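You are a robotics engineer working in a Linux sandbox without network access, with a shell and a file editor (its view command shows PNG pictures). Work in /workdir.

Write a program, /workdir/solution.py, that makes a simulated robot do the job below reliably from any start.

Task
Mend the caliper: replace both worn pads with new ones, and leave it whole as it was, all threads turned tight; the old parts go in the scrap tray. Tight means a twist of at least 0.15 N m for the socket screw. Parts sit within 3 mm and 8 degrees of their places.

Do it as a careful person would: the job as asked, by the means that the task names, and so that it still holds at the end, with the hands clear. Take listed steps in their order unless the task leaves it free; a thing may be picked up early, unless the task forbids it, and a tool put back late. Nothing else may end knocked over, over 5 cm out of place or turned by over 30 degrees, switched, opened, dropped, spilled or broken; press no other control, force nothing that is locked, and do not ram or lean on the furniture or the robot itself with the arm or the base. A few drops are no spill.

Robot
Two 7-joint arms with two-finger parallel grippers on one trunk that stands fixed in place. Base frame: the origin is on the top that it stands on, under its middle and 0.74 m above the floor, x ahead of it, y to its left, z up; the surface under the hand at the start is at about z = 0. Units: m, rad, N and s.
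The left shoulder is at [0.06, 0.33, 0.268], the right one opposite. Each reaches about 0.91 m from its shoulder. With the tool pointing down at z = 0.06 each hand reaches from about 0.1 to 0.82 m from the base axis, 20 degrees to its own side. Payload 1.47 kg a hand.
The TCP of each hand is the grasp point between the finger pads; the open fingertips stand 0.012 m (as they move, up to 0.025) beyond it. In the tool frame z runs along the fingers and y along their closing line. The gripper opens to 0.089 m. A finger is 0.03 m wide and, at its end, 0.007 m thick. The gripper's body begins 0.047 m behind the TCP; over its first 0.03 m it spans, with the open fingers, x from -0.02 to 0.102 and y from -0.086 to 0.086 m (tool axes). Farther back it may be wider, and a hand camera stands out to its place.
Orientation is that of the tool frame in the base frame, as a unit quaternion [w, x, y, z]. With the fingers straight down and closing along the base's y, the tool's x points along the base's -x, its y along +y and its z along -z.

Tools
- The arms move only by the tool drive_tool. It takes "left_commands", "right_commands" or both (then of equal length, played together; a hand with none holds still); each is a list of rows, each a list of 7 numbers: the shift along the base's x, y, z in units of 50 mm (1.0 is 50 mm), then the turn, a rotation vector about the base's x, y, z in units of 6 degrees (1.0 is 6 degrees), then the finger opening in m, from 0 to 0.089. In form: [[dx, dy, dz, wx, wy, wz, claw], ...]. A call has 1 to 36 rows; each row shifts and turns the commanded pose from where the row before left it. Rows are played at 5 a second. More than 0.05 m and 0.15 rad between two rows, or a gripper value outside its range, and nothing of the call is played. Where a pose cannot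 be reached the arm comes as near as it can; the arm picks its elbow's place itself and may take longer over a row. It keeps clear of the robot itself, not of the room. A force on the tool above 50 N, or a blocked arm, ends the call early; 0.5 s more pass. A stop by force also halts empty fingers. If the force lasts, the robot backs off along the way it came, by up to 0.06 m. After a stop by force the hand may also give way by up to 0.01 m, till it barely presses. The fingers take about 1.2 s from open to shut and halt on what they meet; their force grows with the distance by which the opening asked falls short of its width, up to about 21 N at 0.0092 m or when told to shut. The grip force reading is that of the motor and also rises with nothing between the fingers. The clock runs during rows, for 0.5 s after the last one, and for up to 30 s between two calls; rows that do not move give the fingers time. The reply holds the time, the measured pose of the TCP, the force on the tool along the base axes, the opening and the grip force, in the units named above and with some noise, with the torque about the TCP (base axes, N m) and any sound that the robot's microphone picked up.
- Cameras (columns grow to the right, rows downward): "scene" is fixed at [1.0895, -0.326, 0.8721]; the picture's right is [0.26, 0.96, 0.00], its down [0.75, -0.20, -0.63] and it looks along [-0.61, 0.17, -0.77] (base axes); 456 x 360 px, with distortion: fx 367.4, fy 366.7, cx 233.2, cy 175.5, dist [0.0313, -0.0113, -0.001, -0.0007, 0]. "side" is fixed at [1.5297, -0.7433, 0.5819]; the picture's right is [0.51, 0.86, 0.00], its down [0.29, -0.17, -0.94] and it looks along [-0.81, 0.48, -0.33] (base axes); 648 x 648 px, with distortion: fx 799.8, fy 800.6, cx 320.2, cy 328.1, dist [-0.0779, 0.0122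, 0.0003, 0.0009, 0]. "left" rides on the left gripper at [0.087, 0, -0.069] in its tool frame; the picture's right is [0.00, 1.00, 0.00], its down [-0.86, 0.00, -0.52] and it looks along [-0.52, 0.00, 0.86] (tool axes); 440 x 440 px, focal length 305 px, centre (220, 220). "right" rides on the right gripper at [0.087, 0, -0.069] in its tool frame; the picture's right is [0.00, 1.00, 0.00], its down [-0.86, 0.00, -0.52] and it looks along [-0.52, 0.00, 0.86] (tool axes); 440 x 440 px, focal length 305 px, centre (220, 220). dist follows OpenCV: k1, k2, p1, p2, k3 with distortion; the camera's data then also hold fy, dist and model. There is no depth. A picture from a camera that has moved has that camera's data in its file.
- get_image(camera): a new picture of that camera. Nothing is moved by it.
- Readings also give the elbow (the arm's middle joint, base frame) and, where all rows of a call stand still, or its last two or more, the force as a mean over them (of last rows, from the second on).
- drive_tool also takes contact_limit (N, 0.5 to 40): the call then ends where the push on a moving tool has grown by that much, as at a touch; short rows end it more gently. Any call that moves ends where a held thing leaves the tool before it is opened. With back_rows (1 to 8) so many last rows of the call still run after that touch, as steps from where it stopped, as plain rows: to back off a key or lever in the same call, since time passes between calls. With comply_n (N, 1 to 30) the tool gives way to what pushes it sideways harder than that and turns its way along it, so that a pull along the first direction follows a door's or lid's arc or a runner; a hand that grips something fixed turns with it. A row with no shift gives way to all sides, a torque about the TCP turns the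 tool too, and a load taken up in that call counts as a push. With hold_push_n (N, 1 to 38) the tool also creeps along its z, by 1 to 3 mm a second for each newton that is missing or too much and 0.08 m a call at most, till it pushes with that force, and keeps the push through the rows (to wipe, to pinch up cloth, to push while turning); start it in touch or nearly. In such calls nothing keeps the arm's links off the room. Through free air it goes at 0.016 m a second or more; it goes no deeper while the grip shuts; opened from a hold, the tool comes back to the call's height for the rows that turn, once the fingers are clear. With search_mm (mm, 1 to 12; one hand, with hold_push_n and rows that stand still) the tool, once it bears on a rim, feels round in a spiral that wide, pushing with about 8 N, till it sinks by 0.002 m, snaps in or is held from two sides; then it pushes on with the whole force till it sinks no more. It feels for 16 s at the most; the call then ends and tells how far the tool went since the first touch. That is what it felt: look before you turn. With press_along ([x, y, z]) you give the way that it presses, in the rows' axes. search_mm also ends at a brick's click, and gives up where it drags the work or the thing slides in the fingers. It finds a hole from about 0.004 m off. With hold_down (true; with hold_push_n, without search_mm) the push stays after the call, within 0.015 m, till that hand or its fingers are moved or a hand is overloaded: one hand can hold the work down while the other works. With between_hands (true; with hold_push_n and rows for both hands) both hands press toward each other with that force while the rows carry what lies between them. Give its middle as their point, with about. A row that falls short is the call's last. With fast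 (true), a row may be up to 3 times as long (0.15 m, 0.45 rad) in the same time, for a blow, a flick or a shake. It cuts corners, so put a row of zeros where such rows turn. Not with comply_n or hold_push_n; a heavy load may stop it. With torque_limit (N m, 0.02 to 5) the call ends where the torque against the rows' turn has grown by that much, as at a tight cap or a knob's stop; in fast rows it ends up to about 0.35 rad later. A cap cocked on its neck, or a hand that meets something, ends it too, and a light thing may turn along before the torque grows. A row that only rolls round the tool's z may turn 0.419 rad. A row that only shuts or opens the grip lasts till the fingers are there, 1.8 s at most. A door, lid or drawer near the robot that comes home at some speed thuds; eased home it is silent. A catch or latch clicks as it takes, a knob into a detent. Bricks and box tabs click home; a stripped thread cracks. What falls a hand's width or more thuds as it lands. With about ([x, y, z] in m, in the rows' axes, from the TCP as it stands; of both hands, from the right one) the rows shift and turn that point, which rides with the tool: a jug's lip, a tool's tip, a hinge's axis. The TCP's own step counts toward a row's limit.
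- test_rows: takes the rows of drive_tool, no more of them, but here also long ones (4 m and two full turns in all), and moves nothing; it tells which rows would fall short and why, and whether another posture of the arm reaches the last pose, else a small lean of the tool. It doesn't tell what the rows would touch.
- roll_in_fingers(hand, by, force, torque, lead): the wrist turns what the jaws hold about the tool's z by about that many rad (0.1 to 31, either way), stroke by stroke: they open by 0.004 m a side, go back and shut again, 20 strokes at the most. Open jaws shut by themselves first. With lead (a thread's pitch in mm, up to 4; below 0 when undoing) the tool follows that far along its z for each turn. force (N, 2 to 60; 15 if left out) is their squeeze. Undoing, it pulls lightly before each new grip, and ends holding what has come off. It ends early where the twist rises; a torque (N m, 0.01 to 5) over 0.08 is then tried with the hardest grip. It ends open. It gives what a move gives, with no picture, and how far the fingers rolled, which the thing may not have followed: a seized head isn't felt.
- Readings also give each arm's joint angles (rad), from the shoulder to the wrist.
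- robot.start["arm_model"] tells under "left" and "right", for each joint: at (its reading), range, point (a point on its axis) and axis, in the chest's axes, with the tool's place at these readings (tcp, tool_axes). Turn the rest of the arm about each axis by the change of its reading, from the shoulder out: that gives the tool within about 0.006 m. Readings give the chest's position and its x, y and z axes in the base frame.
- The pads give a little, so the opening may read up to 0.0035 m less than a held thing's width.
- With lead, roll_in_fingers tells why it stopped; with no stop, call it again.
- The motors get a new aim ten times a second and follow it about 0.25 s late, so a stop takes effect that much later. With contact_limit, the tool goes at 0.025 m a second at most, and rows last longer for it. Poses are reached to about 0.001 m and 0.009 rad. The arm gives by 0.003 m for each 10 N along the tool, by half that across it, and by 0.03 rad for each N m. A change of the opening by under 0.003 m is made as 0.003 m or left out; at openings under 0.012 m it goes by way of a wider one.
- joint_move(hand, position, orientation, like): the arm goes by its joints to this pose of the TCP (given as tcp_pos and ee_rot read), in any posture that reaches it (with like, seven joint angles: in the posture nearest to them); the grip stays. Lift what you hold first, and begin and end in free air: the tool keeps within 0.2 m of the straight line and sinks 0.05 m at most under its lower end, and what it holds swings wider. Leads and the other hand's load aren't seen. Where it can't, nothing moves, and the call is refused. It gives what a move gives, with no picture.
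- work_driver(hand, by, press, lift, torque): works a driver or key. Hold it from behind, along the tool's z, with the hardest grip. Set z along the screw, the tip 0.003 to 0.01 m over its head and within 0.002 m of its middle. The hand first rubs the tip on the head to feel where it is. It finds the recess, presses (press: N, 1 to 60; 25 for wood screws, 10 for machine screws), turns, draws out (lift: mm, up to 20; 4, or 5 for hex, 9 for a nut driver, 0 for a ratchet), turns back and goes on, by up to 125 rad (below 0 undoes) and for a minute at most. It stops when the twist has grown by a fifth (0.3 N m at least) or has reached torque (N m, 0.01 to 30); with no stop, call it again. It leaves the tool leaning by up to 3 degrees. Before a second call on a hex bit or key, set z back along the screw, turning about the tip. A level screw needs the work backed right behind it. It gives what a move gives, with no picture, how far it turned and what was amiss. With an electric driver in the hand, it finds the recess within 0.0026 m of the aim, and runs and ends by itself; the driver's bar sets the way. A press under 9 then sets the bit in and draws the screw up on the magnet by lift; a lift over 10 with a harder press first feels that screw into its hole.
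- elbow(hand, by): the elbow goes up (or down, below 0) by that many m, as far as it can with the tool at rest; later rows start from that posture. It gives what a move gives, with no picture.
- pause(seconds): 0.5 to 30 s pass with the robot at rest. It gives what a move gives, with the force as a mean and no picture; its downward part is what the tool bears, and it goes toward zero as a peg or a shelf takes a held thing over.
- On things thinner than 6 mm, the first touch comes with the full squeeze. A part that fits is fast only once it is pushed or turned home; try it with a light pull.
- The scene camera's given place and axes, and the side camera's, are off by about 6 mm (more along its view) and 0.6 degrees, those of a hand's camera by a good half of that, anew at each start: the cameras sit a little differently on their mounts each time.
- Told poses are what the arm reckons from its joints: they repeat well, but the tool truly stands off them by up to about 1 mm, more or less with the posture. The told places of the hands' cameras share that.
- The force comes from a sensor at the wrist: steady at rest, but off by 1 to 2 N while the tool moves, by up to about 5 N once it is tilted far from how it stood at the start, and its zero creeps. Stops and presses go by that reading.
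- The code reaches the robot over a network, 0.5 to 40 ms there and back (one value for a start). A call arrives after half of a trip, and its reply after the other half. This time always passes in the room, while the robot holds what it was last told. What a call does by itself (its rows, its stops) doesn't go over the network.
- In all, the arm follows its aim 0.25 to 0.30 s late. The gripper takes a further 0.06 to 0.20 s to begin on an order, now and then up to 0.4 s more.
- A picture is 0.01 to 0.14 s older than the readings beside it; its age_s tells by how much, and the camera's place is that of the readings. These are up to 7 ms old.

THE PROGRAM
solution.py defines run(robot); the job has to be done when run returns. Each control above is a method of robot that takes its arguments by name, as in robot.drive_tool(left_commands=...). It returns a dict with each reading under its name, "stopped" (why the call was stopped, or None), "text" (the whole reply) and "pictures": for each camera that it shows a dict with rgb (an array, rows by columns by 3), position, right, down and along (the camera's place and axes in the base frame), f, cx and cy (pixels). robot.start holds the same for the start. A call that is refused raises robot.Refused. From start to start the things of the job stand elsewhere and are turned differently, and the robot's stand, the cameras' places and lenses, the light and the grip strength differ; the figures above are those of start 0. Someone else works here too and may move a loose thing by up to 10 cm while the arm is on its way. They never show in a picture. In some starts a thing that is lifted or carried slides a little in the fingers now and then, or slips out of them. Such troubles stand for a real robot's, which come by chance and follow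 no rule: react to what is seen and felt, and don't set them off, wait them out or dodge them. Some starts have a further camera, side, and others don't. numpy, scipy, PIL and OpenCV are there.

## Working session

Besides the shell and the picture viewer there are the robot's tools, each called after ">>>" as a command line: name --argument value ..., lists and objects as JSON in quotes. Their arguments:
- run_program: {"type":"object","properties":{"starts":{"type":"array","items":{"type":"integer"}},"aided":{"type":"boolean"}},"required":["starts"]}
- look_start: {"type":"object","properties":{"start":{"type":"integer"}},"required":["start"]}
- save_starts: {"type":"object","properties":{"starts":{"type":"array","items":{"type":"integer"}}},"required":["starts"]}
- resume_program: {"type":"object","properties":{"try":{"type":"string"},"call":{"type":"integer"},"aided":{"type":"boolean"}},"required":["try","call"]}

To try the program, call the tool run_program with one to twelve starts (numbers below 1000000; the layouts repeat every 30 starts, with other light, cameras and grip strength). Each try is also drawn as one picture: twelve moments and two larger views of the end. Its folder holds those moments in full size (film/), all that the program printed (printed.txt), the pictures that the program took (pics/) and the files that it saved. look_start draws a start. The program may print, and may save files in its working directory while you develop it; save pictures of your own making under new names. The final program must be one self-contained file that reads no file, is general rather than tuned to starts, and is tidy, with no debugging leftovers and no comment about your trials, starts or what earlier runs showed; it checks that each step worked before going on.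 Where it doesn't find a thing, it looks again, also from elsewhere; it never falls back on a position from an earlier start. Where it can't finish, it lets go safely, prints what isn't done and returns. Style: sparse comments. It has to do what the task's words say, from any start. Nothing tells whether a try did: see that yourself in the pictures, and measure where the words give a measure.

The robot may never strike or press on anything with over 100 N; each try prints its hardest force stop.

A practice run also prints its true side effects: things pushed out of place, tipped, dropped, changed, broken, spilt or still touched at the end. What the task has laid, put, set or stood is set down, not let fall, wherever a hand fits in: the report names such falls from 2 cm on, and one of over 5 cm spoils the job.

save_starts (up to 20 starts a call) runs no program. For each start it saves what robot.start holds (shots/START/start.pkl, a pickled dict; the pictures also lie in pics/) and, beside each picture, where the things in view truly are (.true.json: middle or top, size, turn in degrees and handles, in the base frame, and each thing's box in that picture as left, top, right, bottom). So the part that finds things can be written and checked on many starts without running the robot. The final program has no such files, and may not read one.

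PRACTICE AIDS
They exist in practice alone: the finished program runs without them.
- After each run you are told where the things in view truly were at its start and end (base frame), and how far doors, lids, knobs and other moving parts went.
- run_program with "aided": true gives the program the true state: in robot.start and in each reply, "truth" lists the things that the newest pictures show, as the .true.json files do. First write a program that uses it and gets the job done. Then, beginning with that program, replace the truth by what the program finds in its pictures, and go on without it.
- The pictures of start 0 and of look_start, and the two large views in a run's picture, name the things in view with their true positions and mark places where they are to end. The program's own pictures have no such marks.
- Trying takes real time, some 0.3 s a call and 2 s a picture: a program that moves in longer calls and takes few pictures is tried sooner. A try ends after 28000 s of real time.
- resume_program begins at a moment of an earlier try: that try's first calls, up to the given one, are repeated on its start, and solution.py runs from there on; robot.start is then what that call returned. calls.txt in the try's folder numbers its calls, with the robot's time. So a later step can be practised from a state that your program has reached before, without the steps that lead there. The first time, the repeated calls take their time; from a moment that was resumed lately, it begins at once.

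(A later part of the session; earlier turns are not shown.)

```bash
cd /workdir && cat src/10_head.py src/40_arm.py src/50_bench.py
```

```text
"""Replaces both brake pads of a caliper: screws, bar, springs and pads out, then all back in."""
import copy
import itertools
from collections import namedtuple
from contextlib import suppress
from functools import cache, cached_property, partial

import cv2
import numpy as np
from scipy.optimize import least_squares
from scipy.spatial.transform import Rotation

X, Y, Z = np.eye(3)
MM = 0.001
rad = np.radians
norm = np.linalg.norm


# ---------------------------------------------------------------- poses

def turn(vector):
    return cv2.Rodrigues(np.asarray(vector, float))[0]


def turn_of(R):
    return cv2.Rodrigues(np.ascontiguousarray(R[:3, :3]))[0].ravel()


def pose(p=(0, 0, 0), R=None):
    T = np.eye(4)
    T[:3, 3] = p
    if R is not None:
        T[:3, :3] = R
    return T


def spin(vector):
    return pose(R=turn(vector))


def flat(x, y, yaw, z=0.0):
    return pose((x, y, z), turn(Z * yaw))


def inv(T):
    return pose(-T[:3, :3].T @ T[:3, 3], T[:3, :3].T)


def at(T, points):
    return np.asarray(points, float) @ T[:3, :3].T + T[:3, 3]


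def yaw_of(T):
    return np.arctan2(T[1, 0], T[0, 0])


def wrap(angle):
    return (angle + np.pi) % (2 * np.pi) - np.pi


def nudged(T, twist):
    """T shifted by twist[:3] and turned by twist[3:] about its own origin, in the outer axes."""
    return pose(T[:3, 3] + twist[:3], turn(twist[3:]) @ T[:3, :3])


def gap_between(A, B):
    return np.r_[B[:3, 3] - A[:3, 3], turn_of(B[:3, :3] @ A[:3, :3].T)]


def raised(T, height):
    return pose(Z * height) @ T


def upright(T):
    return T[2, 2] > np.cos(rad(12))


DOWN = np.diag([-1.0, 1.0, -1.0, 1.0])
CORNERS = np.array(list(itertools.product((-1, 1), repeat=3)))


def box(x0, x1, y0, y1, z0, z1):
    """A box from its bounds in mm, as (pose of its middle, half sizes)."""
    lo, hi = np.array([x0, y0, z0]) * MM, np.array([x1, y1, z1]) * MM
    return pose((lo + hi) / 2), np.abs(hi - lo) / 2


def placed(T, boxes):
    return [(T @ B, half) for B, half in boxes]


def grown(boxes, margin):
    return [(B, half + margin) for B, half in boxes]


def in_boxes(boxes, points):
    """The points in each box's own frame (box, axis, point), and the boxes' half sizes."""
    frames, halves = (np.array(column) for column in zip(*boxes))
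    back = frames[:, :3, :3].transpose(0, 2, 1)
    return back @ np.transpose(points) - back @ frames[:, :3, 3:], halves[..., None]


def clearance(balls, boxes):
    """The least gap between any of the balls (x, y, z, radius) and any of the boxes."""
    points, halves = in_boxes(boxes, balls[:, :3])
    d = np.abs(points) - halves
    return (norm(np.maximum(d, 0), axis=1) + np.minimum(d.max(1), 0) - balls[:, 3]).min()


def hidden(eye, points, boxes):
    """Which points lie behind one of the boxes, seen from eye."""
    local, halves = in_boxes(boxes, np.vstack([eye, points]))
    eye, rays = local[..., :1], local[..., 1:] - local[..., :1] + 1e-12
    halves = np.maximum(halves - 0.6 * MM, 0.1 * MM)
    a, b = (-halves - eye) / rays, (halves - eye) / rays
    near, far = np.minimum(a, b).max(1), np.maximum(a, b).min(1)
    return ((near < far) & (near < 1) & (far > 0)).any(0)


# ---------------------------------------------------------------- the arm

class Trouble(Exception):
    """A step did not work."""


class Stuck(Trouble):
    """A part does not come out of its place."""


class Unturned(Trouble):
    """A screw does not follow the key."""


OPEN = 0.089
BENCH = box(-500, 1500, -1200, 1200, -100, 0)
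TRUNK = [box(-55, 55, -55, 55, 0, 150), box(-70, 25, -25, 25, 150, 500), box(-140, 0, -25, 25, 500, 1000)]
ARM_BASES = [box(-10, 130, 260, 400, 0, 330), box(-10, 130, -400, -260, 0, 330)]
OTHER_ARM = {'right': box(-40, 200, 240, 900, 0, 750), 'left': box(-40, 200, -900, -240, 0, 750)}


def tip_at(opening):
    """How far the fingertips stand beyond the TCP."""
    return np.interp(opening, (0.025, 0.04, 0.06, 0.075, 0.089), (0.0253, 0.0243, 0.0214, 0.0177, 0.0125))


@cache
def hand_balls(opening):
    """Balls that fill the fingers, the gripper's body and the camera, in the tool frame."""
    side, tip = opening / 2 / MM, tip_at(opening) / MM
    finger = [(x, side + 3.3, tip - up, 3.2) for x in (-11.7, -6, 0, 6, 11.7) for up in (3.2, 8, 13)]
    finger += [(x, side + 6, tip - up, 6) for x in (-9, 0, 9) for up in (21, 29, 37)]
    finger += [(x, side + y, tip - up, r) for x in (-6, 6) for y, up, r in ((10, 46, 10), (17, 54, 10), (24, 62, 11))]
    finger += [(0, side / 2 + 32, -60, 20), (0, 25, -85, 32)]
    body = [(-8, 0, -64, 15), (10, 0, -64, 15), (28, 0, -64, 15),
            (0, 0, -125, 52), (0, 0, -175, 47), (83, 0, -82, 30), (60, 0, -110, 28)]
    return np.array(finger + [(x, -y, z, r) for x, y, z, r in finger] + body) * MM


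def finger_boxes(opening):
    side, tip = opening / 2 / MM, tip_at(opening) / MM
    blocks = twinned('y', (-17, 17, side - 1.5, side + 9, tip - 45, tip + 1.5),
                     (-17, 17, side, side + 14, tip - 45, tip - 13), (-18, 18, side - 6, side + 40, -80, tip - 37))
    return [box(*b) for b in blocks]


def balls_at(T, balls):
    return np.c_[at(T, balls[:, :3]), balls[:, 3]]


class Arm:
    """One arm: its readings, its kinematics and its moves."""

    def __init__(self, robot, side):
        self.robot, self.side = robot, side
        model = robot.start['arm_model'][side]
        chest = pose(robot.start['chest position'], np.transpose(robot.start['chest axes']))
        self.zero, self.limits = np.array(model['at']), np.array(model['range'])
        self.points, self.axes = at(chest, model['point']), np.array(model['axis']) @ chest[:3, :3].T
        self.axes /= norm(self.axes, axis=1, keepdims=True)
        self.shoulder = self.points[1]
        self.mount = np.eye(4)
        self.note(robot.start)
        self.home, self.aim, self.claw = self.pose, self.pose, OPEN

    def note(self, reply):
        def reading(name):
            return np.array(reply[f'{self.side}_{name}'], float)

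        self.pose = pose(reading('tcp_pos'), Rotation.from_quat(np.roll(reading('ee_rot'), -1)).as_matrix())
        self.joints, self.opening = reading('joint angles'), float(reading('opening'))
        self.force = reading('mean force' if f'{self.side}_mean force' in reply else 'wrist_force')
        self.moment = reading('moment')
        self.stopped = reply['stopped']
        return reply

    def chain(self, joints):
        """The tool's pose and each joint's point and axis at these angles."""
        T, points, axes = np.eye(4), [], []
        for point, axis, angle in zip(self.points, self.axes, joints - self.zero):
            points.append(T[:3, :3] @ point + T[:3, 3])
            axes.append(T[:3, :3] @ axis)
            R = turn(axis * angle)
            T = T @ pose(point - R @ point, R)
        return T @ self.home, np.array(points), np.array(axes)

    def posture(self, T, seed=None, roll=2.7):
        """Joint angles for the pose T with the elbow up and room to every limit, or None."""
        wrist = at(T, -0.247 * Z) - self.shoulder
        if norm(wrist) > 0.73:
            return None
        if seed is None:
            heading = np.arctan2(wrist[1], wrist[0]) * self.axes[0, 2]
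            for bend in (0.8, -0.9):
                seed = np.array([heading, 2 * norm(wrist) - 0.8, 0, 3.4 - 2.8 * norm(wrist), 0, bend, 0])
                own, _, axes = self.chain(seed)
                seed[6] = yaw_of(inv(own) @ T) * (axes[6] @ own[:3, 2])
                joints = self.posture(T, seed, roll)
                if joints is not None:
                    break
            return joints
        joints = np.array(seed, float)
        for _ in range(30):
            own, points, axes = self.chain(joints)
            miss = gap_between(own, T) * [1, 1, 1, 0.3, 0.3, 0.3]
            J = np.vstack([np.cross(axes, own[:3, 3] - points).T, 0.3 * axes.T, 0.01 * np.eye(7)[2]])
            step = np.linalg.solve(J.T @ J + 1e-5 * np.eye(7), J.T @ np.r_[miss, -0.01 * joints[2]])
            joints += step / max(1, norm(step) / 0.5)
            if norm(step) < 0.005:
                break
        joints[6] = wrap(joints[6])
        lo, hi = self.limits.T + [[0.06], [-0.06]]
        good = norm(miss) < 0.002 and (joints > lo).all() and (joints < hi).all()
        return joints if good and abs(joints[6]) < roll and joints[3] > 0.7 else None

    def link_balls(self, joints):
        tool, points, axes = self.chain(joints)
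        wrist, flange = points[4], at(tool, -0.247 * Z)
        root = wrist - axes[4] * (axes[4] @ (wrist - points[3]))
        bracket = self.shoulder - np.sign(self.shoulder[1]) * axes[1] * 0.085
        out = (points[2] - self.shoulder) * 0.42
        way = [bracket, bracket + out, self.shoulder + out, points[2], points[3], root, wrist, flange]
        radii = (0.05, 0.05, 0.051, 0.078, 0.07, 0.058, 0.066)
        return tool, np.array([np.r_[a + (b - a) * k / 4, r] for a, b, r in zip(way, way[1:], radii) for k in range(5)])

    def jump(self, T, joints):
        """Goes by the joints to the pose T in the given posture."""
        middle = (self.joints + joints) / 2
        if norm(self.chain(middle)[0][:3, 3] - (self.pose + T)[:3, 3] / 2) > 0.17:
            self.jump(self.chain(middle)[0], middle)
            if self.stopped:
                return
        quaternion = np.roll(Rotation.from_matrix(T[:3, :3]).as_quat(), 1)
        try:
            self.note(self.robot.joint_move(hand=self.side, position=T[:3, 3].tolist(),
                                            orientation=quaternion.tolist(), like=list(map(float, joints))))
            self.aim = self.pose if self.stopped else T
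        except self.robot.Refused:
            self.follow([self.chain(between)[0] for between in np.linspace(self.joints, joints, 12)[1:-1]] + [T])

    def follow(self, poses):
        self.play([step for A, B in zip([self.aim] + poses, poses) for step in self.leg(A, B)])

    def play(self, steps, **options):
        """Plays steps, each a pose and an opening. True if nothing stopped them."""
        for first in range(0, len(steps), 36):
            poses, claws = zip(*steps[first:first + 36])
            rows = [(gap_between(A, B) / np.repeat([0.05, rad(6)], 3)).tolist() + [float(claw)]
                    for A, B, claw in zip((self.aim,) + poses, poses, claws)]
            self.note(self.robot.drive_tool(**{f'{self.side}_commands': rows}, **options))
            self.aim, self.claw = poses[-1], claws[-1]
            if self.stopped:
                self.aim = self.pose
                return False
        return True

    def leg(self, A, B, step=0.035, claw=None):
        """Steps on the straight way from A to B."""
        gap = gap_between(A, B)
        count = int(np.ceil(max(norm(gap[:3]) / step, norm(gap[3:]) / 0.14, 1e-6) - 1e-9))
        return [(nudged(A, gap * k / count), self.claw if claw is None else claw) for k in range(1, count + 1)]

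    def roll(self, A, angle, step=0.4):
        """Steps that turn A about the upright through its TCP."""
        count = int(np.ceil(abs(angle) / step))
        return [(nudged(A, np.r_[0, 0, 0, 0, 0, angle * k / count]), self.claw) for k in range(1, count + 1)]

    def move(self, T, step=0.035, claw=None, **options):
        return self.play(self.leg(self.aim, T, step, claw), **options)

    def grip(self, claw):
        return self.play([(self.aim, claw)] * 2)

    def rest(self):
        return self.play([(self.aim, self.claw)] * 3)

    def settle(self, T, point, within):
        """Trims the arm's pose until a point that rides with the tool is where T puts it."""
        for _ in range(4):
            miss = at(T, point) - at(self.pose, point)
            if norm(miss[:2]) < within or norm(miss) > 0.006:
                break
            trace('  settle', miss * 1000)
            self.aim = pose(at(self.pose, point) - at(self.aim, point)) @ self.aim
            self.play([(T, self.claw)] * 2)

    def view(self):
        picture = self.robot.get_image(camera=self.side)['pictures'][self.side]
        return View(picture, self.mount, placed(self.pose, finger_boxes(self.opening)))

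# ---------------------------------------------------------------- finding things and getting about

class Thing:
    def __init__(self, name, shape, T, base=None):
        self.name, self.shape, self.pose, self.base = name, shape, T, base
        self.lost = False
        self.seats = [(base, inv(base.pose) @ T)] if base else []

    def root(self):
        return self.base.root() if self.base else self


def filled(shape, part, seats):
    for T in seats:
        shape = shape.joined(part, T)
    return shape


# how each thing looks at the start: shape, then the tint, height and width of its boldest patch, and its symmetry
FIRST_LOOKS = {
    'caliper': (CALIPER.joined(filled(BAR, SCREW, SCREWS_IN_BAR), BAR_SEAT), 'red', 0.08, 0.16, 180),
    'leaflet': (LEAFLET, 'red', 0.1, 0.3, 360),
    'tray': (TRAY, 'orange', 0.01, 0.17, 90),
    'holder': (HOLDER.joined(KEY, KEY_IN_HOLDER), 'yellow', 0.092, 0.05, 360),
    'rack': (filled(RACK, NEW_PAD, PADS_IN_RACK), 'blue', 0.05, 0.09, 360),
}
CAMERA_IN_TOOL = pose((0.087, 0, -0.069), turn(Y * -0.545) @ turn(Z * np.pi / 2))


class Bench:
    """What is known of the things on the bench, and the ways to look at them and to move among them."""

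    def __init__(self, robot):
        self.robot = robot
        self.arms = [Arm(robot, side) for side in ('left', 'right')]
        self.things, self.far, self.near = {}, [], []
        self.held, self.hold, self.grasp = None, None, None

    def add(self, name, shape, T, base=None):
        self.things[name] = Thing(name, shape, base.pose @ T if base else T, base)
        return self.things[name]

    def shift(self, thing, T):
        """Gives a thing a new pose; what sits in it goes along."""
        for other in self.things.values():
            if other.base is thing:
                self.shift(other, T @ inv(thing.pose) @ other.pose)
        thing.pose = T

    def boxes(self, *skip):
        """The boxes of all things but those to skip, the held one where the hand has it."""
        if self.held:
            self.held.pose = self.arm.pose @ self.hold
        return [b for t in self.things.values() if t not in skip and not t.lost for b in placed(t.pose, t.shape.boxes)]

    def obstacles(self):
        leaflet, bar = self.things.get('leaflet'), self.things.get('bar')
        wide = placed(leaflet.pose, leaflet.shape.boxes) if leaflet else [box(215, 1100, -900, 900, 0, 270)]
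        heads = placed(bar.pose, LOOSE_HEADS) if bar and not bar.base and bar is not self.held else []
        # a key that has slipped out may still stand in a screw
        standing = [b for t in self.things.values() if t.lost and t.shape is KEY for b in placed(t.pose, KEY.boxes)]
        return self.boxes(self.held, leaflet) + grown(wide, 0.008) + heads + grown(standing, 0.025) + [BENCH]

    def gap(self, hands, links):
        """The least gap between balls of the hand or the arm and what stands around them."""
        around = self.obstacles() + TRUNK + [OTHER_ARM[self.arm.side]]
        return min(clearance(np.vstack([hands, links]), around), clearance(hands, ARM_BASES))

    def room(self, postures, opening, loaded=False):
        """The least gap round the arm in any of the postures."""
        hand = hand_balls(opening)
        if loaded and self.held:
            load = at(self.hold, self.held.shape.edges[::3, :3])
            hand = np.vstack([hand, np.c_[load, np.full(len(load), 0.004)]])
        tools, links = zip(*map(self.arm.link_balls, postures))
        return self.gap(np.vstack([balls_at(T, hand) for T in tools]), np.vstack(links))

    def stations(self, T, joints):
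        """Poses over T, each with its posture, from which a swing may start or at which it may end."""
        found = [(0, T, joints)]
        inward = (self.arm.shoulder - T[:3, 3]) * [1, 1, 0]
        for rise in (0.04, 0.08, 0.13, 0.2, 0.29):
            for pull in (0, 0.4, 0.8):
                A = pose(Z * rise + inward / norm(inward) * rise * pull) @ T
                posture = self.arm.posture(A, joints, 3.0)
                if posture is not None:
                    found.append((rise, A, posture))
                    break
        return found

    def path(self, A, first, B, last, straight):
        """Poses and postures from A to B, by the joints or on the straight line. None if the arm can't follow."""
        postures = np.linspace(first, last, 16 if straight else 24)
        poses = [self.arm.chain(joints)[0] for joints in postures]
        if straight:
            poses = [pose(p, T[:3, :3]) for p, T in zip(np.linspace(A[:3, 3], B[:3, 3], 16), poses)]
            postures = [self.arm.posture(T, joints, 3.05) for T, joints in zip(poses, postures)]
        if all(joints is not None for joints in postures) and min(T[2, 3] for T in poses) > min(A[2, 3], B[2, 3]) - 0.04:
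            return [A] + poses[1:-1] + [B], postures
        return None

    def route(self, T, opening):
        """A clear way from over the hand to over T: its poses and its last posture. None if there is none."""
        arm = self.arm
        goal = arm.posture(T, roll=2.9)
        if goal is None or self.room([goal], opening) < -0.004:
            return None
        if np.abs(goal - arm.joints).max() < 0.3 and self.room(np.linspace(arm.joints, goal, 4)[1:], opening, True) > 0:
            return [arm.aim], None
        best = np.clip(self.room([arm.joints, goal], opening, True), -0.015, 0) - 0.002, None
        ways = itertools.product(self.stations(arm.aim, arm.joints), self.stations(T, goal), {False, bool(self.held)})
        for (_, A, first), (_, B, last), straight in sorted(ways, key=lambda way: way[0][0] + way[1][0] - 0.2 * way[2]):
            path = self.path(A, first, B, last, straight)
            if path:
                room = self.room(np.vstack([path[1], (arm.joints + first) / 2, (last + goal) / 2]), opening, True)
                if room > best[0] + 0.001:
                    best = room, (path[0], last)
                if room > 0.012:
                    break
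        return best[1]

    def travel(self, T, claw=None, route=None):
        """Takes the hand to T through free air: up, across and down, and slowly if it carries something."""
        arm = self.arm
        route = route or self.route(T, max(arm.opening, claw or 0))
        if route is None:
            raise Trouble('there is no clear way for the arm')
        poses, last = route
        if poses[0] is not arm.aim:
            arm.move(poses[0])
            self.check_move()
        if last is not None:
            if self.held:
                arm.follow(poses[1:])
                self.check_move()
            if not self.held or norm(gap_between(arm.pose, poses[-1])[:3]) > 0.006:
                arm.jump(poses[-1], last)
                self.check_move()
        if poses[-1] is not T or claw not in (None, arm.claw):
            arm.move(T, claw=claw)
            self.check_move()
        if norm(arm.pose[:3, 3] - T[:3, 3]) > 0.008:
            arm.aim = arm.pose
            raise Trouble('the arm fell short of its place')

    def approach(self, T, by, claw=None):
        """Moves straight to T if that is close, else travels to the pose by first."""
        gap = gap_between(self.arm.aim, T)
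        if norm(gap[:2]) > 0.04 or abs(gap[2]) > 0.07 or norm(gap[3:]) > 0.25:
            self.travel(by, claw)
        if norm(gap_between(self.arm.aim, T) / spread_of(1, 1, 1, 1, 1, 1)) > 1:
            self.arm.move(T)
            self.check_move()

    def rise(self, height, step=0.035):
        """Takes the hand straight up to that height, if it is lower."""
        if height > self.arm.aim[2, 3]:
            self.arm.move(raised(self.arm.aim, height - self.arm.aim[2, 3]), step)
            self.check_move()

    def lose(self, part, reason):
        part.base, part.lost = None, True
        raise Trouble(f'the {part.name} {reason}')

    def check_hold(self):
        arm, part = self.arm, self.held
        if part and (arm.opening < max(self.grasp.width - 0.0045, MM) or 'left the tool' in (arm.stopped or '')):
            part.pose, self.held = arm.pose @ self.hold, None
            self.lose(part, 'has slipped out of the fingers')

    def check_move(self):
        self.check_hold()
        if self.arm.stopped:
            raise Trouble(f'the arm was stopped: {self.arm.stopped}')

    def look(self, target, distance, avoid=()):
        """A picture of a point from that distance, from a bearing unlike those of the views to avoid."""
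        choices = []
        for yaw, tilt in itertools.product(rad(np.arange(0, 360, 30)), rad((0, 15, 30, -15))):
            T = flat(0, 0, yaw) @ DOWN @ spin(Y * tilt)
            camera = T @ CAMERA_IN_TOOL
            T = pose(target - at(camera, np.array([0, -0.12, 1]) * distance)) @ T
            joints = self.arm.posture(T)
            if joints is not None:
                alike = sum(max(camera[:3, 0] @ view.camera[:3, 0], 0) for view in avoid)
                choices.append((0.3 * np.abs(joints - self.arm.joints).max() + abs(tilt - 0.3) + 2 * alike, T, joints))
        for _, T, joints in sorted(choices, key=lambda choice: choice[0]):
            route = self.room([joints], self.arm.opening, True) > 0.015 and self.route(T, self.arm.opening)
            if route:
                self.travel(T, route=route)
                return self.arm.view()
        return None

    def fixed_views(self):
        names = [name for name in self.robot.start['pictures'] if name not in ('left', 'right')]
        return [View(self.robot.get_image(camera=name)['pictures'][name]) for name in names]

    def guesses(self, name, views):
        """Poses on the bench that a thing may have, each with its score, the best first."""
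        shape, tint, height, width, period = FIRST_LOOKS[name]
        step = max(0.009, width / 18)
        region = (self.things['caliper'].pose[:2, 3], 0.55) if self.things else ((0.6, 0), 0.8)
        found = []
        for x, y in likely_spots(views, tint, height, width, *region):
            _, T = scan(shape, yawed(flat(x, y, 0), np.arange(0, period, 12)),
                        grid(X, Y, max(0.045, width * 0.45), step), views, blur=step)
            found.append(scan(shape, yawed(T, np.arange(-9, 10, 3)), grid(X, Y, 0.016, 0.004), views, blur=0.006))
        return sorted(found, key=lambda pair: -pair[0])

    def find_caliper(self):
        """Finds the caliper, picks the arm for it and parks the other one."""
        self.far = [View(picture) for picture in self.robot.start['pictures'].values()]
        for self.arm in self.arms:
            self.rise(0.42)
        score, T = self.guesses('caliper', self.far)[0]
        if score < 0.55:
            for self.arm in self.arms:
                self.far += filter(None, [self.look(np.array([0.45, self.arm.shoulder[1] * 0.8, 0]), 0.55)])
                self.park()
            self.far += self.fixed_views()
            score, T = self.guesses('caliper', self.far)[0]
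        if score < 0.4:
            raise Trouble('the caliper is not to be seen')
        self.add('caliper', CALIPER, T)
        self.arm, worker = sorted(self.arms, key=lambda arm: -norm(arm.shoulder - T[:3, 3]))
        self.park()
        self.arm = worker

    def overviews(self):
        """Yields the sets of views to search in: first those at hand, then more from round the caliper."""
        for k, (x, y) in enumerate(((0, 0), (0.27, 0), (-0.27, 0), (0, 0.27), (0, -0.27), (0.3, 0.25), (-0.3, -0.25))):
            if k >= len(self.near):
                self.near.append(self.look(at(self.things['caliper'].pose, (x, y, 0)), 0.55, [*filter(None, self.near)]))
                self.far += self.fixed_views() if k == 0 else []
            if k == len(self.near) - 1:
                yield [*filter(None, self.near)]
                yield [*filter(None, self.near)] + self.far

    def find_leaflet(self):
        for views in self.overviews():
            score, T = self.guesses('leaflet', views)[0]
            trace('leaflet', len(views), score, T[:2, 3], np.degrees(yaw_of(T)))
            if score > 0.6:
                return self.add('leaflet', LEAFLET, T)
        raise Trouble('the leaflet is not to be seen')

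    def find(self, name):
        """Tries the likely places of a thing, each with a look from close by."""
        shape, tried = FIRST_LOOKS[name][0], []
        for views in self.overviews():
            for score, T in self.guesses(name, views):
                if score < 0.5 or any(norm(T[:3, 3] - other) < 0.05 for other in tried):
                    continue
                tried.append(T[:3, 3])
                view = self.look(T[:3, 3], 0.33)
                if view:
                    _, T = search(shape, yawed(T, np.arange(0, 360, 10)), [view], 0.06, self.boxes())
                    ways = [search(shape, [way], [view], 0.024, self.boxes())[1] for way in yawed(T, (0, 180))]
                    fits = [sight(shape, way, view, STANDING, self.boxes()) for way in ways]
                    T, share = max(fits, key=lambda fit: fit[1])
                    trace('find', name, len(views), score, tried[-1], [round(float(f[1]), 2) for f in fits], T[:2, 3], np.degrees(yaw_of(T)))
                    if share > 0.55:
                        return self.add(name, shape, T)
        raise Trouble(f'the {name} is not to be seen')

    def park(self):
        side = np.sign(self.arm.shoulder[1])
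        T = flat(0.2, side * 0.64, np.pi + side * 1.15, 0.45) @ DOWN
        if norm(self.arm.pose[:3, 3] - T[:3, 3]) > 0.2:
            self.arm.jump(T, self.arm.posture(T))
            self.check_move()

    def calibrate(self):
        """Finds how the hand camera sits on its mount, from views of the caliper all round."""
        caliper, arm = self.things['caliper'], self.arm
        heading = np.arctan2(*(caliper.pose[:3, 3] - arm.shoulder)[1::-1])
        for height in (0.24, 0.22):
            way = 1 if arm.joints[6] * arm.axes[6, 2] > 0 else -1
            poses = [pose(caliper.pose[:3, 3]) @ flat(0, 0, heading) @ flat(0, y, np.pi + way * angle, height) @ DOWN
                     for y, angle in ((-0.04, 2.1), (0.04, 0.7), (-0.04, -0.7), (0.04, -2.1))]
            self.travel(poses[0])
            views = [arm.view()]
            for T in poses[1:]:
                steps = arm.roll(arm.aim, gap_between(arm.aim, T)[5])
                arm.play(steps + arm.leg(steps[-1][0], T) + [(T, arm.claw)])
                self.check_move()
                views.append(arm.view())
            result = mount_from(FIRST_LOOKS['caliper'][0], caliper.pose, views)
            if result:
                arm.mount, caliper.pose = result
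                return
        raise Trouble('the hand camera could not be gauged')
```

```bash
cd /workdir && cat src/60_handling.py src/65_keeping.py
```

```text
# ---------------------------------------------------------------- picking and placing

Grip = namedtuple('Grip', 'tool point width claw cost')
HOVER, NEAR = 0.09, 0.032
IN_PLACE = spread_of(1.5, 1.5, 0.4, 0.1, 0.1, 0.7)
FUMBLES = np.array([(0, 0, 0), (0, 0, 0), (1, 0, 0), (-1, 0, 0), (0, 1, 0), (0, -1, 0),
                    (1, 1, 0), (-1, -1, 0), (1, -1, 0), (-1, 1, 0)]) * 1.2 * MM


def grips(height, closing, width, depth, leans, cost=0.0):
    """Grips round a point on a part's z, closing along its 'x' or 'y', leaning about the closing line."""
    found = []
    for flip, lean in itertools.product((0, np.pi), sorted({s * rad(a) for a in leans for s in (-1, 1)})):
        tip = (depth - 4 * abs(np.sin(lean))) * MM
        tool = (flat(0, 0, flip + (closing == 'x') * np.pi / 2, height * MM) @ DOWN @ spin(Y * lean)
                @ pose((0.0108 * np.sin(lean), 0, tip - tip_at(width * MM))))
        found.append(Grip(tool, Z * height * MM, width * MM, (width + 9) * MM, cost + abs(lean) + 2 * lean ** 2))
    return found


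PAD_GRIPS = grips(61, 'x', 30, 6.5, (0, 10, 20, 30, 45)) + grips(62, 'y', 5, 6.5, (0, 8, 15, 23, 32, 42), 0.6)
GRIPS = {
    BAR: grips(13, 'x', 24, 8, (0, 10, 20)),
    SPRING: grips(11, 'x', 35, 7, (0, 10, 20, 45)) + grips(12, 'y', 10.5, 6.5, (0, 10), 0.6),
    WORN_PAD: PAD_GRIPS,
    NEW_PAD: PAD_GRIPS,
    # leaning one way, the handle hides the shaft from the camera
    KEY: [grip._replace(cost=grip.cost + (grip.tool[2, 0] > 0.1)) for grip in grips(85, 'y', 18, 21, (0, 10, 20))],
    SCREW: grips(4, 'x', 13, 3, (0, 10, 20)) + grips(4, 'y', 13, 3, (0, 10, 20)),
}


def over(T, height):
    """The tool pose T drawn back upward, square to its closing line."""
    way = Z - T[:3, 1] * T[2, 1]
    return pose(way / norm(way) * height) @ T


def grip_balls(grip):
    return np.vstack([hand_balls(grip.claw), hand_balls(grip.width + MM)])


def from_above(tools, grip):
    """For which of the tool poses the hand points downward and is clear of the bench."""
    balls, ups = grip_balls(grip), np.asarray(tools)[..., 2, :]
    return (ups[..., 2] < -0.4) & ((ups[..., :3] @ balls[:, :3].T - balls[:, 3]).min(-1) > -ups[..., 3])


class Handler(Bench):
    """Takes parts and sets them down, looking before each touch."""

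    def locate(self, thing, view):
        """Finds a thing again in a fresh picture, and looks further if it has been moved. True if it had been."""
        before = thing.pose
        if thing.name == 'caliper':
            T, share = sight(thing.shape, before, view, IN_PLACE, self.boxes(thing))
            trace('locate caliper', share, gap_between(before, T))
            if share > 0.4:
                self.shift(thing, T)
            return False
        carried = [t for t in self.things.values() if t.base is thing and t.shape is not WORN_PAD]
        shape, others = thing.shape, self.boxes(thing, *carried)
        for part in carried:
            shape = shape.joined(part.shape, inv(before) @ part.pose)
        T, share = sight(shape, before, view, STANDING, others)
        trace('locate', thing.name, share, gap_between(before, T))
        views = [view]
        while share < 0.55:
            turns = np.arange(-40, 41, 8) if len(views) < 3 else np.arange(0, 360, 8)
            _, T = search(shape, yawed(before, turns), views[-2:], 0.125, others)
            T, share = refine(shape, T, views[-1:], STANDING, others)
            trace('searched', thing.name, share, gap_between(before, T))
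            if share < 0.55:
                self.rise(0.2)
                view = self.look(before[:3, 3], 0.33, views) if len(views) < 4 else None
                if view is None and thing.shape in GRIPS:
                    self.lose(thing, 'is not where it was')
                if view is None:
                    raise Trouble(f'the {thing.name} is not to be found')
                views.append(view)
        for twin in self.things.values():
            if twin is not thing and twin.shape is thing.shape and norm((twin.pose - T)[:3, 3]) < 0.01:
                twin.pose = before
        self.shift(thing, T)
        moved = gap_between(before, T)
        return norm(moved[:3]) > 0.025 or norm(moved[3:]) > 0.2

    def reaches(self, T, grip):
        """How awkward it is to come down to the tool pose T with this grip; None if that can't be done."""
        low = self.arm.posture(T) if from_above(T, grip) else None
        high = None if low is None else self.arm.posture(over(T, HOVER), low)
        if high is None:
            return None
        hands = np.vstack([balls_at(over(T, h), grip_balls(grip)) for h in (0, 0.008, 0.02, 0.045, HOVER)])
        if self.gap(hands, np.vstack([self.arm.link_balls(joints)[1] for joints in (low, high)])) < 0:
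            return None
        both = np.array([low, high])
        strains = [0.95 - both[:, 3].min(), 2 * (both[:, 3].max() - 2.75), np.abs(both[:, 4]).max() - 1,
                   -0.6 - both[:, 5].min(), -1.5 * (T[2, 0] + 0.2)]
        return 0.05 * low[6] ** 2 + np.maximum(strains, 0).sum()

    def plan(self, part, places, choice):
        """The best grip that suits the part where it is and at one of the places (cost, pose), with that place."""
        start, best, patience = part.pose, (np.inf, None, None), 200
        poses, pairs = np.reshape([T for _, T in places], (-1, 4, 4)), []
        for grip in choice:
            effort = 0 if part is self.held else self.reaches(start @ grip.tool, grip)
            if effort is not None:
                pairs += [(grip.cost + effort + cost + 0.5 * max(T[2] @ grip.tool[:, 2] - grip.tool[2, 2], 0), grip, T)
                          for cost, T in itertools.compress(places, from_above(poses @ grip.tool, grip))]
        for cost, grip, T in sorted(pairs, key=lambda pair: pair[0]):
            patience -= best[1] is not None
            if cost >= best[0] or not patience:
                break
            part.pose = T
            effort = self.reaches(T @ grip.tool, grip)
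            if effort is not None and cost + effort < best[0]:
                best = cost + effort, grip, T
        part.pose = start
        return best[1:]

    def inspect(self, part, view):
        """Finds a part in a fresh picture. True if it is not where it was thought to be."""
        if part.base is None:
            return self.locate(part, view)
        if self.locate(part.root(), view):
            return True
        T, share = sight(part.shape, part.pose, view, spread_of(1.2, 1.2, 0.5, 1, 0.5, 1), self.boxes(part))
        trace('inspect', part.name, share, gap_between(part.pose, T))
        if share < 0.3:
            self.lose(part, 'is not in its place')
        if share > 0.45:
            part.pose = T
        return False

    def take(self, part, places, choice=None):
        """Picks a part up with a grip that suits one of the places, and gives that place."""
        arm, choice = self.arm, GRIPS[part.shape] if choice is None else choice
        for _ in range(5):
            grip, place = self.plan(part, places(), choice)
            if grip is None:
                raise Trouble(f'no grip suits the {part.name}')
            trace('take', part.name, grip.width, np.round(grip.tool[:3, 2], 2), place[:3, 3])
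            self.travel(over(part.pose @ grip.tool, HOVER), grip.claw)
            for height in (HOVER,) if part.root().name == 'caliper' else (HOVER, NEAR):
                T = part.pose @ grip.tool
                if height < HOVER:
                    self.approach(over(T, height), over(T, HOVER), grip.claw)
                if self.inspect(part, arm.view()):
                    break
            else:
                if self.pinch(part.pose @ grip.tool, grip):
                    self.lift(part, grip)
                    return place
                choice = [other._replace(cost=other.cost + 0.6 * (other is grip)) for other in choice]
            self.rise(T[2, 3] + HOVER)
        self.lose(part, 'could not be gripped')

    def pinch(self, T, grip):
        """Comes down to the tool pose T and shuts the fingers. True if they then stand at the grip's width."""
        arm = self.arm
        self.approach(over(T, NEAR), over(T, HOVER), grip.claw)
        arm.settle(over(T, NEAR), Z * 0.02, 0.6 * MM)
        there = arm.move(T, 0.004, contact_limit=7)
        if not there and norm(gap_between(arm.pose, T)[:3]) < 1.8 * MM:
            there = arm.move(over(arm.pose, MM))
        if there and arm.grip(0) and -0.004 < arm.opening - grip.width < 0.002:
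            return True
        trace('missed', arm.stopped, arm.opening, gap_between(arm.pose, T), arm.force)
        arm.grip(grip.claw)
        arm.move(over(T, NEAR))
        return False

    def lift(self, part, grip):
        arm = self.arm
        seen = inv(arm.pose) @ part.pose
        slide = gap_between(inv(grip.tool), seen)
        self.held, self.hold, self.grasp = part, nudged(inv(grip.tool), slide * [1, 0, 1, 0, 1, 0]), grip
        trace('gripped', arm.opening, slide, arm.force)
        if part.shape is KEY and 0.85 < part.pose[2, 2] < 0.997:
            key = arm.aim @ self.hold
            arm.move(nudged(key, np.r_[Z * MM, np.cross(key[:3, 2], Z)]) @ inv(self.hold), 0.003, contact_limit=8)
        start = arm.aim
        if not arm.move(raised(start, 0.028), 0.004, contact_limit=12):
            trace('lift stopped', arm.stopped, arm.force)
            self.check_hold()
            arm.move(start, 0.004, contact_limit=12)
            self.release(part.base)
            raise Stuck(f'the {part.name} does not come free')
        part.base = None
        arm.move(raised(start, HOVER if part.shape in (WORN_PAD, NEW_PAD) else 0.052), 0.021)
        self.check_move()

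    def gauge(self, view):
        """Looks whether the part has slid in the fingers, and if so how it lies now. True if it has swung far."""
        arm, part, point = self.arm, self.held, self.grasp.point
        T = arm.pose @ self.hold
        across = arm.pose[:3, 1]
        along = np.cross(across, Z) / norm(np.cross(across, Z))
        axes = pose(at(T, point), np.c_[along, across, np.cross(along, across)])
        fitted, share = refine(part.shape, T, [view], spread_of(0.4, 0.3, 1.5, 0.4, 1, 0.4), axes=axes)
        to_beat = share + 0.08
        for swing in sorted(range(-80, 81, 4), key=abs):
            if share > 0.74 or swing == -16 and share > 0.58:
                break
            _, slid = scan(part.shape, [axes @ spin(Y * rad(swing)) @ inv(axes) @ T],
                           grid(along, Z, 0.0075, 0.75 * MM) - Z * 0.003, [view], blur=0.5 * MM)
            slid, better = refine(part.shape, slid, [view], spread_of(1.5, 0.5, 1.5, 0.7, 2, 0.7), axes=axes)
            if better > to_beat:
                trace('gauge wide', swing, share, better, gap_between(T, slid))
                fitted, share, to_beat = slid, better, better + 0.03
        swung = norm(gap_between(T, fitted)[3:]) > 0.09
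        change = gap_between(inv(axes) @ T, inv(axes) @ fitted)
        trace('gauge', part.name, share, change, arm.opening)
        doubt = spread_of(1.5, 1.5, 1.5, 1.5, 1.2, 1.5) * (0.6 if part.shape is KEY else 1)
        if share > 0.4 and (np.abs(change) > doubt).any():
            trace('SLID')
            self.hold = inv(arm.pose) @ fitted
        return share > 0.4 and swung

    def tool_for(self, target):
        """The tool pose that brings the held part to target, if the arm has room there."""
        T = target @ inv(self.hold)
        joints = self.arm.posture(T, roll=2.9)
        if joints is None or self.room([joints], self.arm.opening) < -0.002:
            raise Trouble(f'there is no room to set the {self.held.name} down as it is held')
        return T

    def lower(self, target, entry):
        """Brings the held part down to target by feel, from entry above it. Gives how far short it stopped."""
        arm = self.arm
        T = self.tool_for(target)
        self.approach(raised(T, entry), raised(T, entry + 0.012))
        arm.settle(raised(T, entry), self.hold[:3, 3], 0.45 * MM)
        if self.held.shape is BAR and target[2, 3] > 0.1:
            # the loose screws tug at the bar as they find their holes, so it passes that height briskly
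            arm.move(raised(T, 0.0035))
        marks = [(entry - 0.012, 0.0015), (0.006, 0.004), (-0.004, 0.001)] if entry > 0.025 else [(-0.004, 0.001)]
        steps, last = [], arm.aim
        for height, step in marks:
            steps += arm.leg(last, raised(T, height), step)
            last = raised(T, height)
        arm.play(steps, contact_limit=5)
        self.check_hold()
        short = (arm.pose @ self.hold)[2, 3] - target[2, 3]
        trace('lowered', self.held.name, short, arm.stopped, arm.force, gap_between(target, arm.pose @ self.hold))
        return short

    def release(self, base):
        arm, part = self.arm, self.held
        part.pose, part.base, self.held = arm.pose @ self.hold, base, None
        arm.grip(self.grasp.claw)
        arm.play(arm.leg(arm.aim, over(arm.aim, 0.02), 0.01) + arm.leg(over(arm.aim, 0.02), over(arm.aim, HOVER)))
        self.check_move()
        if base and base.shape is CALIPER:
            self.inspect(part, arm.view())

    def put(self, base, place, entry, slack):
        """Sets the held part down at a place in base's frame, or on the bench if there is no base."""
        arm, part = self.arm, self.held
        part.seats[1:] = [(base, place)] if base else part.seats[1:]
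        for attempt, offset in enumerate(FUMBLES * (2 if part.shape is KEY else 1)):
            for _ in range(3):
                self.travel(raised(self.tool_for(base.pose @ place if base else place), entry + 0.012))
                view = arm.view()
                swung = self.gauge(view)
                if base and base.shape is TRAY:
                    place, swung = pose(place[:3, 3], (inv(base.pose) @ arm.pose @ self.hold)[:3, :3]), False
                if not swung and not (base and self.locate(base, view)):
                    break
            target = (base.pose @ place if base else place) @ pose(offset)
            short = self.lower(target, entry)
            if short < slack and (not base or part.shape is BAR):
                self.hold = inv(arm.pose) @ raised(arm.pose @ self.hold, -short)
            if short < slack and (part.shape is not KEY or not base or attempt > 2 or not self.locate(base, arm.view())):
                return self.release(base)
            self.rise((target @ inv(self.hold))[2, 3] + entry + 0.012, 0.01)
        raise Trouble(f'the {part.name} does not go into its place')

# ---------------------------------------------------------------- parts that have gone astray

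# pairs of faces to pinch: their middle (mm), the axis across them, their distance (mm) and a cost
PAD_FACES = [((0, 0, 61), 0, 30, 0.2), ((0, 0, 61), 1, 5, 0.5), ((0, 0, 34), 2, 68, 0),
             ((-33, 0, 26), 2, 52, 0.5), ((33, 0, 26), 2, 52, 0.5)]
FACES = {
    NEW_PAD: PAD_FACES + [((0, 9, 40), 0, 84, 0)],
    WORN_PAD: PAD_FACES,
    KEY: [((0, 0, 85), 0, 70, 0), ((0, 0, 85), 1, 18, 0), ((-22, 0, 85), 2, 20, 0.5), ((22, 0, 85), 2, 20, 0.5),
          ((0, 0, 55), 0, 6, 2), ((0, 0, 20), 0, 6, 3), ((0, 0, 20), 1, 6, 3)],
    SPRING: [((0, 0, 11), 0, 35, 0), ((0, -3, 16), 0, 35, 0.5), ((0, 3, 16), 0, 35, 0.5), ((0, 0, 12), 1, 10.5, 0.3),
             ((0, 0, 0.4), 0, 80, 0.3), ((0, 0, 9), 2, 18, 1), ((-32, 0, 0.4), 1, 13, 2), ((32, 0, 0.4), 1, 13, 2)],
    BAR: [((0, y, 10), 0, 24, abs(y) / 40) for y in (0, -25, 25)] + [((0, 0, 10), 2, 19.5, 0.3)],
    SCREW: [((0, 0, 4), 0, 13, 0), ((0, 0, 4), 1, 13, 0), ((0, 0, -15), 0, 8, 3), ((0, 0, -15), 1, 8, 3)],
}
# the ways to lie, in degrees from upright, and the angles to let go at on the way back to upright, the best first
RESTS = {NEW_PAD: (-15, -90, 90), WORN_PAD: (-90, 90), KEY: (86, 180), SPRING: (0, 90, 180), BAR: (0, 90, 180),
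         SCREW: (83, 180)}
STOPS = {NEW_PAD: (-90, -50, -18, 90), WORN_PAD: (-90, 90), KEY: (86, -86, 60, -60),
         SPRING: (18, -18, 90, -90, 115, -115), BAR: (35, -35, 122, -122), SCREW: (83, -83, 120, -120)}


class Keeper(Handler):
    """Finds parts that were dropped or knocked, and gives each part a safe place."""

    def free_places(self, part, angle=0, wide=False):
        """Clear places, each with a cost, for a part tipped by angle or, with None, as it is.

        They lie among the things or, if wide, also between them and the robot, so surely on the bench."""
        centre, cell = self.things['caliper'].pose[:3, 3] * [1, 1, 0], 0.005

        def cells(points):
            return np.clip((points - centre)[..., :2] / cell + 150, 0, 299).astype(np.int32)

        prints = [cells(at(B, CORNERS * half)) for B, half in self.boxes(part)]
        bench = cv2.convexHull(np.vstack(prints + [cells(arm.shoulder) for arm in self.arms if wide]))
        free = cv2.dilate(cv2.fillConvexPoly(np.zeros((300, 300), np.uint8), bench, 1), np.ones((7, 7)))
        for corners in prints + [cells(at(B, CORNERS * half)) for B, half in TRUNK + ARM_BASES]:
            cv2.fillConvexPoly(free, cv2.convexHull(corners), 0)
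        gaps = cv2.distanceTransform(free, cv2.DIST_L2, 5) * cell
        spots, places = centre + grid(X, Y, 0.4, 0.02), []
        rest = part.shape.resting(part.pose if angle is None else flat(0, 0, yaw_of(part.pose)) @ part.shape.lying(angle))
        for swing in rad(np.arange(-180, 180, 30)):
            T = flat(0, 0, swing) @ rest
            under = cells(spots[:, None] + at(T, part.shape.edges[::4, :3]))
            gap = gaps[under[..., 1], under[..., 0]].min(1)
            costs = norm(spots - centre, axis=1) + 12 * np.maximum(0.05 - gap, 0) + 0.05 * abs(swing)
            places += [(costs[k], pose(spots[k]) @ T) for k in np.argsort(costs)[:25] if gap[k] > 0.015]
        return places

    def tray_places(self, tilts):
        """Ways to rest a pad on its lower edge in the tray, tilted so far that it lies down gently."""
        tray = self.things['tray']
        others = [at(t.pose, t.shape.middle) for t in self.things.values() if t.base is tray]
        places = []
        for quarter, face, tilt, back in itertools.product(range(4), (0, 1), tilts, (-0.068, -0.034, 0)):
            foot = tray.pose @ flat(0, 0, quarter * np.pi / 2, 0.004) @ pose((0, back, 0))
            middle = at(foot, Y * 0.034)
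            stacked = any(norm((middle - other)[:2]) < 0.062 for other in others)
            T = foot @ pose(Z * (0.003 + 0.003 * (1 - face) + 0.01 * stacked)) @ spin(X * -rad(tilt))
            cost = max(56 - tilt, 0) / 40 + 0.5 * stacked + 0.4 * (back == -0.034)
            places.append((cost, T @ flat(0, 0, face * np.pi)))
        return places

    def pad_seats(self, pad, base, seats):
        """Those of the seats in base that hold no other pad."""
        pads = [t for t in self.things.values() if t.shape in (NEW_PAD, WORN_PAD) and t is not pad and t.base is base]
        return [seat for seat in seats if all(norm((base.pose @ seat - t.pose)[:3, 3]) > 0.025 for t in pads)]

    def homes(self, part):
        """Where a part may wait: places (cost, pose) by the thing that takes it there, or None for the bench."""
        caliper, tray, holder, rack = (self.things[name] for name in ('caliper', 'tray', 'holder', 'rack'))
        if part.shape is WORN_PAD:
            return {tray: self.tray_places((90, 75, 56, 40, 20))}
        if part.shape is KEY:
            angles = np.arange(0, 360, 30)
            costs = 1.5 * (angles % 180 > 0) + np.abs(np.sin(rad(angles)))
            return {holder: list(zip(costs, yawed(holder.pose @ KEY_IN_HOLDER, angles)))}
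        if part.shape is SCREW:
            return {caliper: [(0, T) for T in yawed(caliper.pose @ part.seats[0][1], np.arange(0, 360, 30))]}
        if part.shape is NEW_PAD:
            slots = PADS_IN_RACK + [spin(Z * np.pi) @ T for T in PADS_IN_RACK]
            return {base: [(0, base.pose @ T) for T in self.pad_seats(part, base, seats)]
                    for base, seats in ((caliper, NEW_PAD_SEATS), (rack, slots))}
        return {None: self.free_places(part)[::4]}

    def stops(self, part):
        """Places to lay a part down another way round, best where the hand can then lean in from its top end."""
        places = []
        for k, angle in enumerate(STOPS[part.shape] + (None,)):
            for cost, T in self.free_places(part, angle, True)[::7]:
                top, heading = at(T, np.array(FACES[part.shape][0][0]) * MM), np.arctan2(T[1, 2], T[0, 2])
                tool = flat(*top[:2], heading, 0.03) @ DOWN @ spin(Y * rad(58)) @ pose(Z * -0.02)
                if part is self.held or norm(gap_between(part.pose, T) / spread_of(100, 100, 50, 55, 55, 55)) > 1:
                    cramped = self.reaches(tool, GRIPS[part.shape][0]) is None
                    places.append((cost + 6 + 3 * k + 2 * cramped, T))
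        return places + [(cost + 2, raised(T, 0.012)) for cost, T in places]

    def set_down(self, base, places):
        """Sets the held part down at the best of the places that its grip allows. True if there was one."""
        entry = 0.054 if base and base.shape is CALIPER else 0.037 if base else 0.02
        to_base = inv(base.pose) if base else np.eye(4)
        for _ in range(3):
            hold = self.hold
            place = self.plan(self.held, places, [self.grasp._replace(tool=inv(hold))])[1]
            if place is None:
                break
            try:
                self.put(base, to_base @ place, entry, 0.008 if base else 0.014)
                return True
            except Trouble as trouble:
                trace('set_down', trouble)
                if not self.held:
                    raise
                self.rise(0.2, 0.01)
            if self.hold is hold:
                break
        return False

    def bring_home(self, part):
        """Sets the held part down where it may wait. If the grip does not allow that, it goes on the bench anyhow."""
        if not any(self.set_down(*home) for home in self.homes(part).items()):
            if not self.set_down(None, self.stops(part)):
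                raise Trouble(f'there is no room to set the {part.name} down')
            part.lost = True

    def pinches(self, part):
        """Grips for a part however it lies: on each pair of its faces, as deep as the fingers get there."""
        found, obstacles = [], self.obstacles()
        for point, axis, width, cost in FACES[part.shape]:
            point, width = np.array(point) * MM, width * MM
            claw = min(width + 0.009, OPEN)
            for way, lean, aside in itertools.product((1, -1), rad((0, -15, 15, -30, 30, -42, 42, -54, 54, -64, 64)),
                                                      (0, -7, 7, -11, 11, -13.5, 13.5)):
                y = way * part.pose[:3, axis]
                if abs(y[2]) > 0.75:
                    break
                x = np.cross(y, -Z) / norm(np.cross(y, -Z))
                tips = pose(at(part.pose, point), np.c_[x, y, np.cross(x, y)]) @ spin(Y * lean) @ pose(X * aside * MM)
                depths = (depth for depth in (8, 5, 3, 1.5, 0) if clearance(
                    balls_at(tips @ pose(Z * (depth * MM - tip_at(claw))), hand_balls(claw)), obstacles) > 0.4 * MM)
                for depth in itertools.islice(depths, 2):
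                    tool = inv(part.pose) @ tips @ pose(Z * (depth * MM - tip_at(width)))
                    effort = cost + 0.15 * (8 - depth) + 0.003 * aside ** 2 + 0.3 * abs(lean)
                    found.append(Grip(tool, point, width, claw, effort))
        return found

    def ground(self, points):
        """How high the known things reach over each point."""
        boxes = self.boxes(self.things['leaflet'])
        local, halves = in_boxes(boxes, points)
        tops = np.array([B[2, 3] + np.abs(B[2, :3]) @ half for B, half in boxes])
        return ((np.abs(local[:, :2]) < halves[:, :2]).all(1) * tops[:, None]).max(0)

    def spot(self, part, centre, span, views):
        """The best fit of a part in one of its seats or lying near centre: its merit, edge share, pose and base."""
        shape, others = part.shape, self.boxes()
        twins = [b for t in self.things.values() if t.shape is shape and not t.lost for b in placed(t.pose, shape.boxes)]
        views = [view.without(grown(twins, MM)) for view in views]
        bare = [view.without(grown(others, 2 * MM)) for view in views]
        shifts = grid(X, Y, span, 0.006)
        shifts[:, 2] = self.ground(centre + shifts)
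        starts, fits = [], [(0, 0, part.pose, None)]
        if norm((part.pose[:3, 3] - centre)[:2]) < 0.1:
            leans = [nudged(T, np.r_[0, 0, 0, lean]) for lean in grid(X, Y, 0.4, 0.2) if norm(lean) < 0.45
                     for T in yawed(part.pose, np.arange(0, 180, 15) if shape is KEY else (0, -15, 15))]
            falls = np.outer(np.arange(0, part.pose[2, 3] + 0.003, 0.003), -Z)
            starts += [scan(shape, poses, falls, views, others, 4 * MM)[1] for poses in ([part.pose], leans)]

        def note(T, share, level, base=None):
            points = at(T, shape.edges[:, :3])
            gap = clearance(np.c_[points, np.zeros(len(points))], others)
            if base or min(gap, points[:, 2].min()) > -0.003 and (level or gap < 0.006):
                score = scan(shape, [T], np.zeros((1, 3)), views, others, MM)[0]
                fits.append((score + share + 0.05 * bool(base) - 0.2 * (not level), share, T, base))

        for angle, on_bench in itertools.product(RESTS[shape], (True, False)):
            some = shifts[(shifts[:, 2] == 0) == on_bench]
            if len(some):
                poses = [T @ shape.lying(angle) for T in yawed(pose(centre), np.arange(0, 360, 12))]
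                starts.append(scan(shape, poses, some, bare if on_bench else views, blur=4 * MM)[1])
                _, T = search(shape, starts[-1:], views, 0.006, others)
                note(*refine(shape, T, views, STANDING, others), on_bench)
        for start in starts:
            note(*climb(shape, start, views, others), False)
        for base, seat in part.seats:
            note(*refine(shape, base.pose @ seat, views, spread_of(1.5, 1.5, 0.7, 2, 0.7, 1.5), others), True, base)
        trace('spot', part.name, [(round(float(f[0]), 2), round(float(f[1]), 2)) for f in fits])
        return max(fits, key=lambda fit: fit[0])

    def views_of(self, point, distance):
        views = []
        for _ in range(3):
            views += filter(None, [self.look(point, distance, views)])
        return views

    def hunt(self, part):
        """Looks for a lost part from several sides, first where it was last and then all round."""
        last, best = at(part.pose, part.shape.middle) * [1, 1, 0], (0.9, 0, None, None)
        self.arm.grip(OPEN)
        for shift in sorted(grid(X, Y, 0.18, 0.18), key=norm):
            merit, _, T, _ = self.spot(part, last + shift, 0.15, self.views_of(last + shift + Z * 0.03, 0.32))
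            if merit > 0.75:
                middle = at(T, part.shape.middle)
                fit = self.spot(part, middle * [1, 1, 0], 0.084, self.views_of(middle, 0.22))
                best = max(best, fit, key=lambda fit: fit[0])
                trace('hunt', part.name, fit[0], fit[1], fit[3] and fit[3].name, at(fit[2], part.shape.middle), np.round(fit[2][:3, :3].T, 2).tolist())
            if best[0] > 1.25:
                break
        if best[2] is None:
            raise Trouble(f'the {part.name} is lost')
        part.pose, part.base, part.lost = best[2], best[3], False
        tray = self.things['tray']
        if part.shape is WORN_PAD and np.abs(at(inv(tray.pose) @ part.pose, part.shape.middle)).max() < 0.07:
            part.base = tray

    def in_order(self, part):
        """Whether a thing is in a seat, or stands where the fingers can take it as usual."""
        if part.base or part.shape not in GRIPS:
            return True
        base, seat = part.seats[0]
        places = [(0, T) for T in yawed(base.pose @ seat, (0, 180))]
        return part.shape in (BAR, SPRING) and upright(part.pose) and self.plan(part, places, GRIPS[part.shape])[0]

    def restore(self, part):
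        """Finds a part if it is lost and, grip by grip, stands it up where it may wait."""
        for _ in range(7):
            if part.lost:
                self.hunt(part)
            if part is not self.held:
                if self.in_order(part):
                    return
                self.take(part, lambda: sum(self.homes(part).values(), self.stops(part)), self.pinches(part))
                self.gauge(self.arm.view())
            self.bring_home(part)
        raise Trouble(f'the {part.name} could not be stood up again')

    def recover(self):
        """Sets down what the hand holds and puts all parts in order."""
        self.rise(np.clip(self.arm.aim[2, 3] + 0.08, 0.2, 0.31), 0.01)
        for part in sorted(self.things.values(), key=lambda part: part is not self.held):
            self.restore(part)
```

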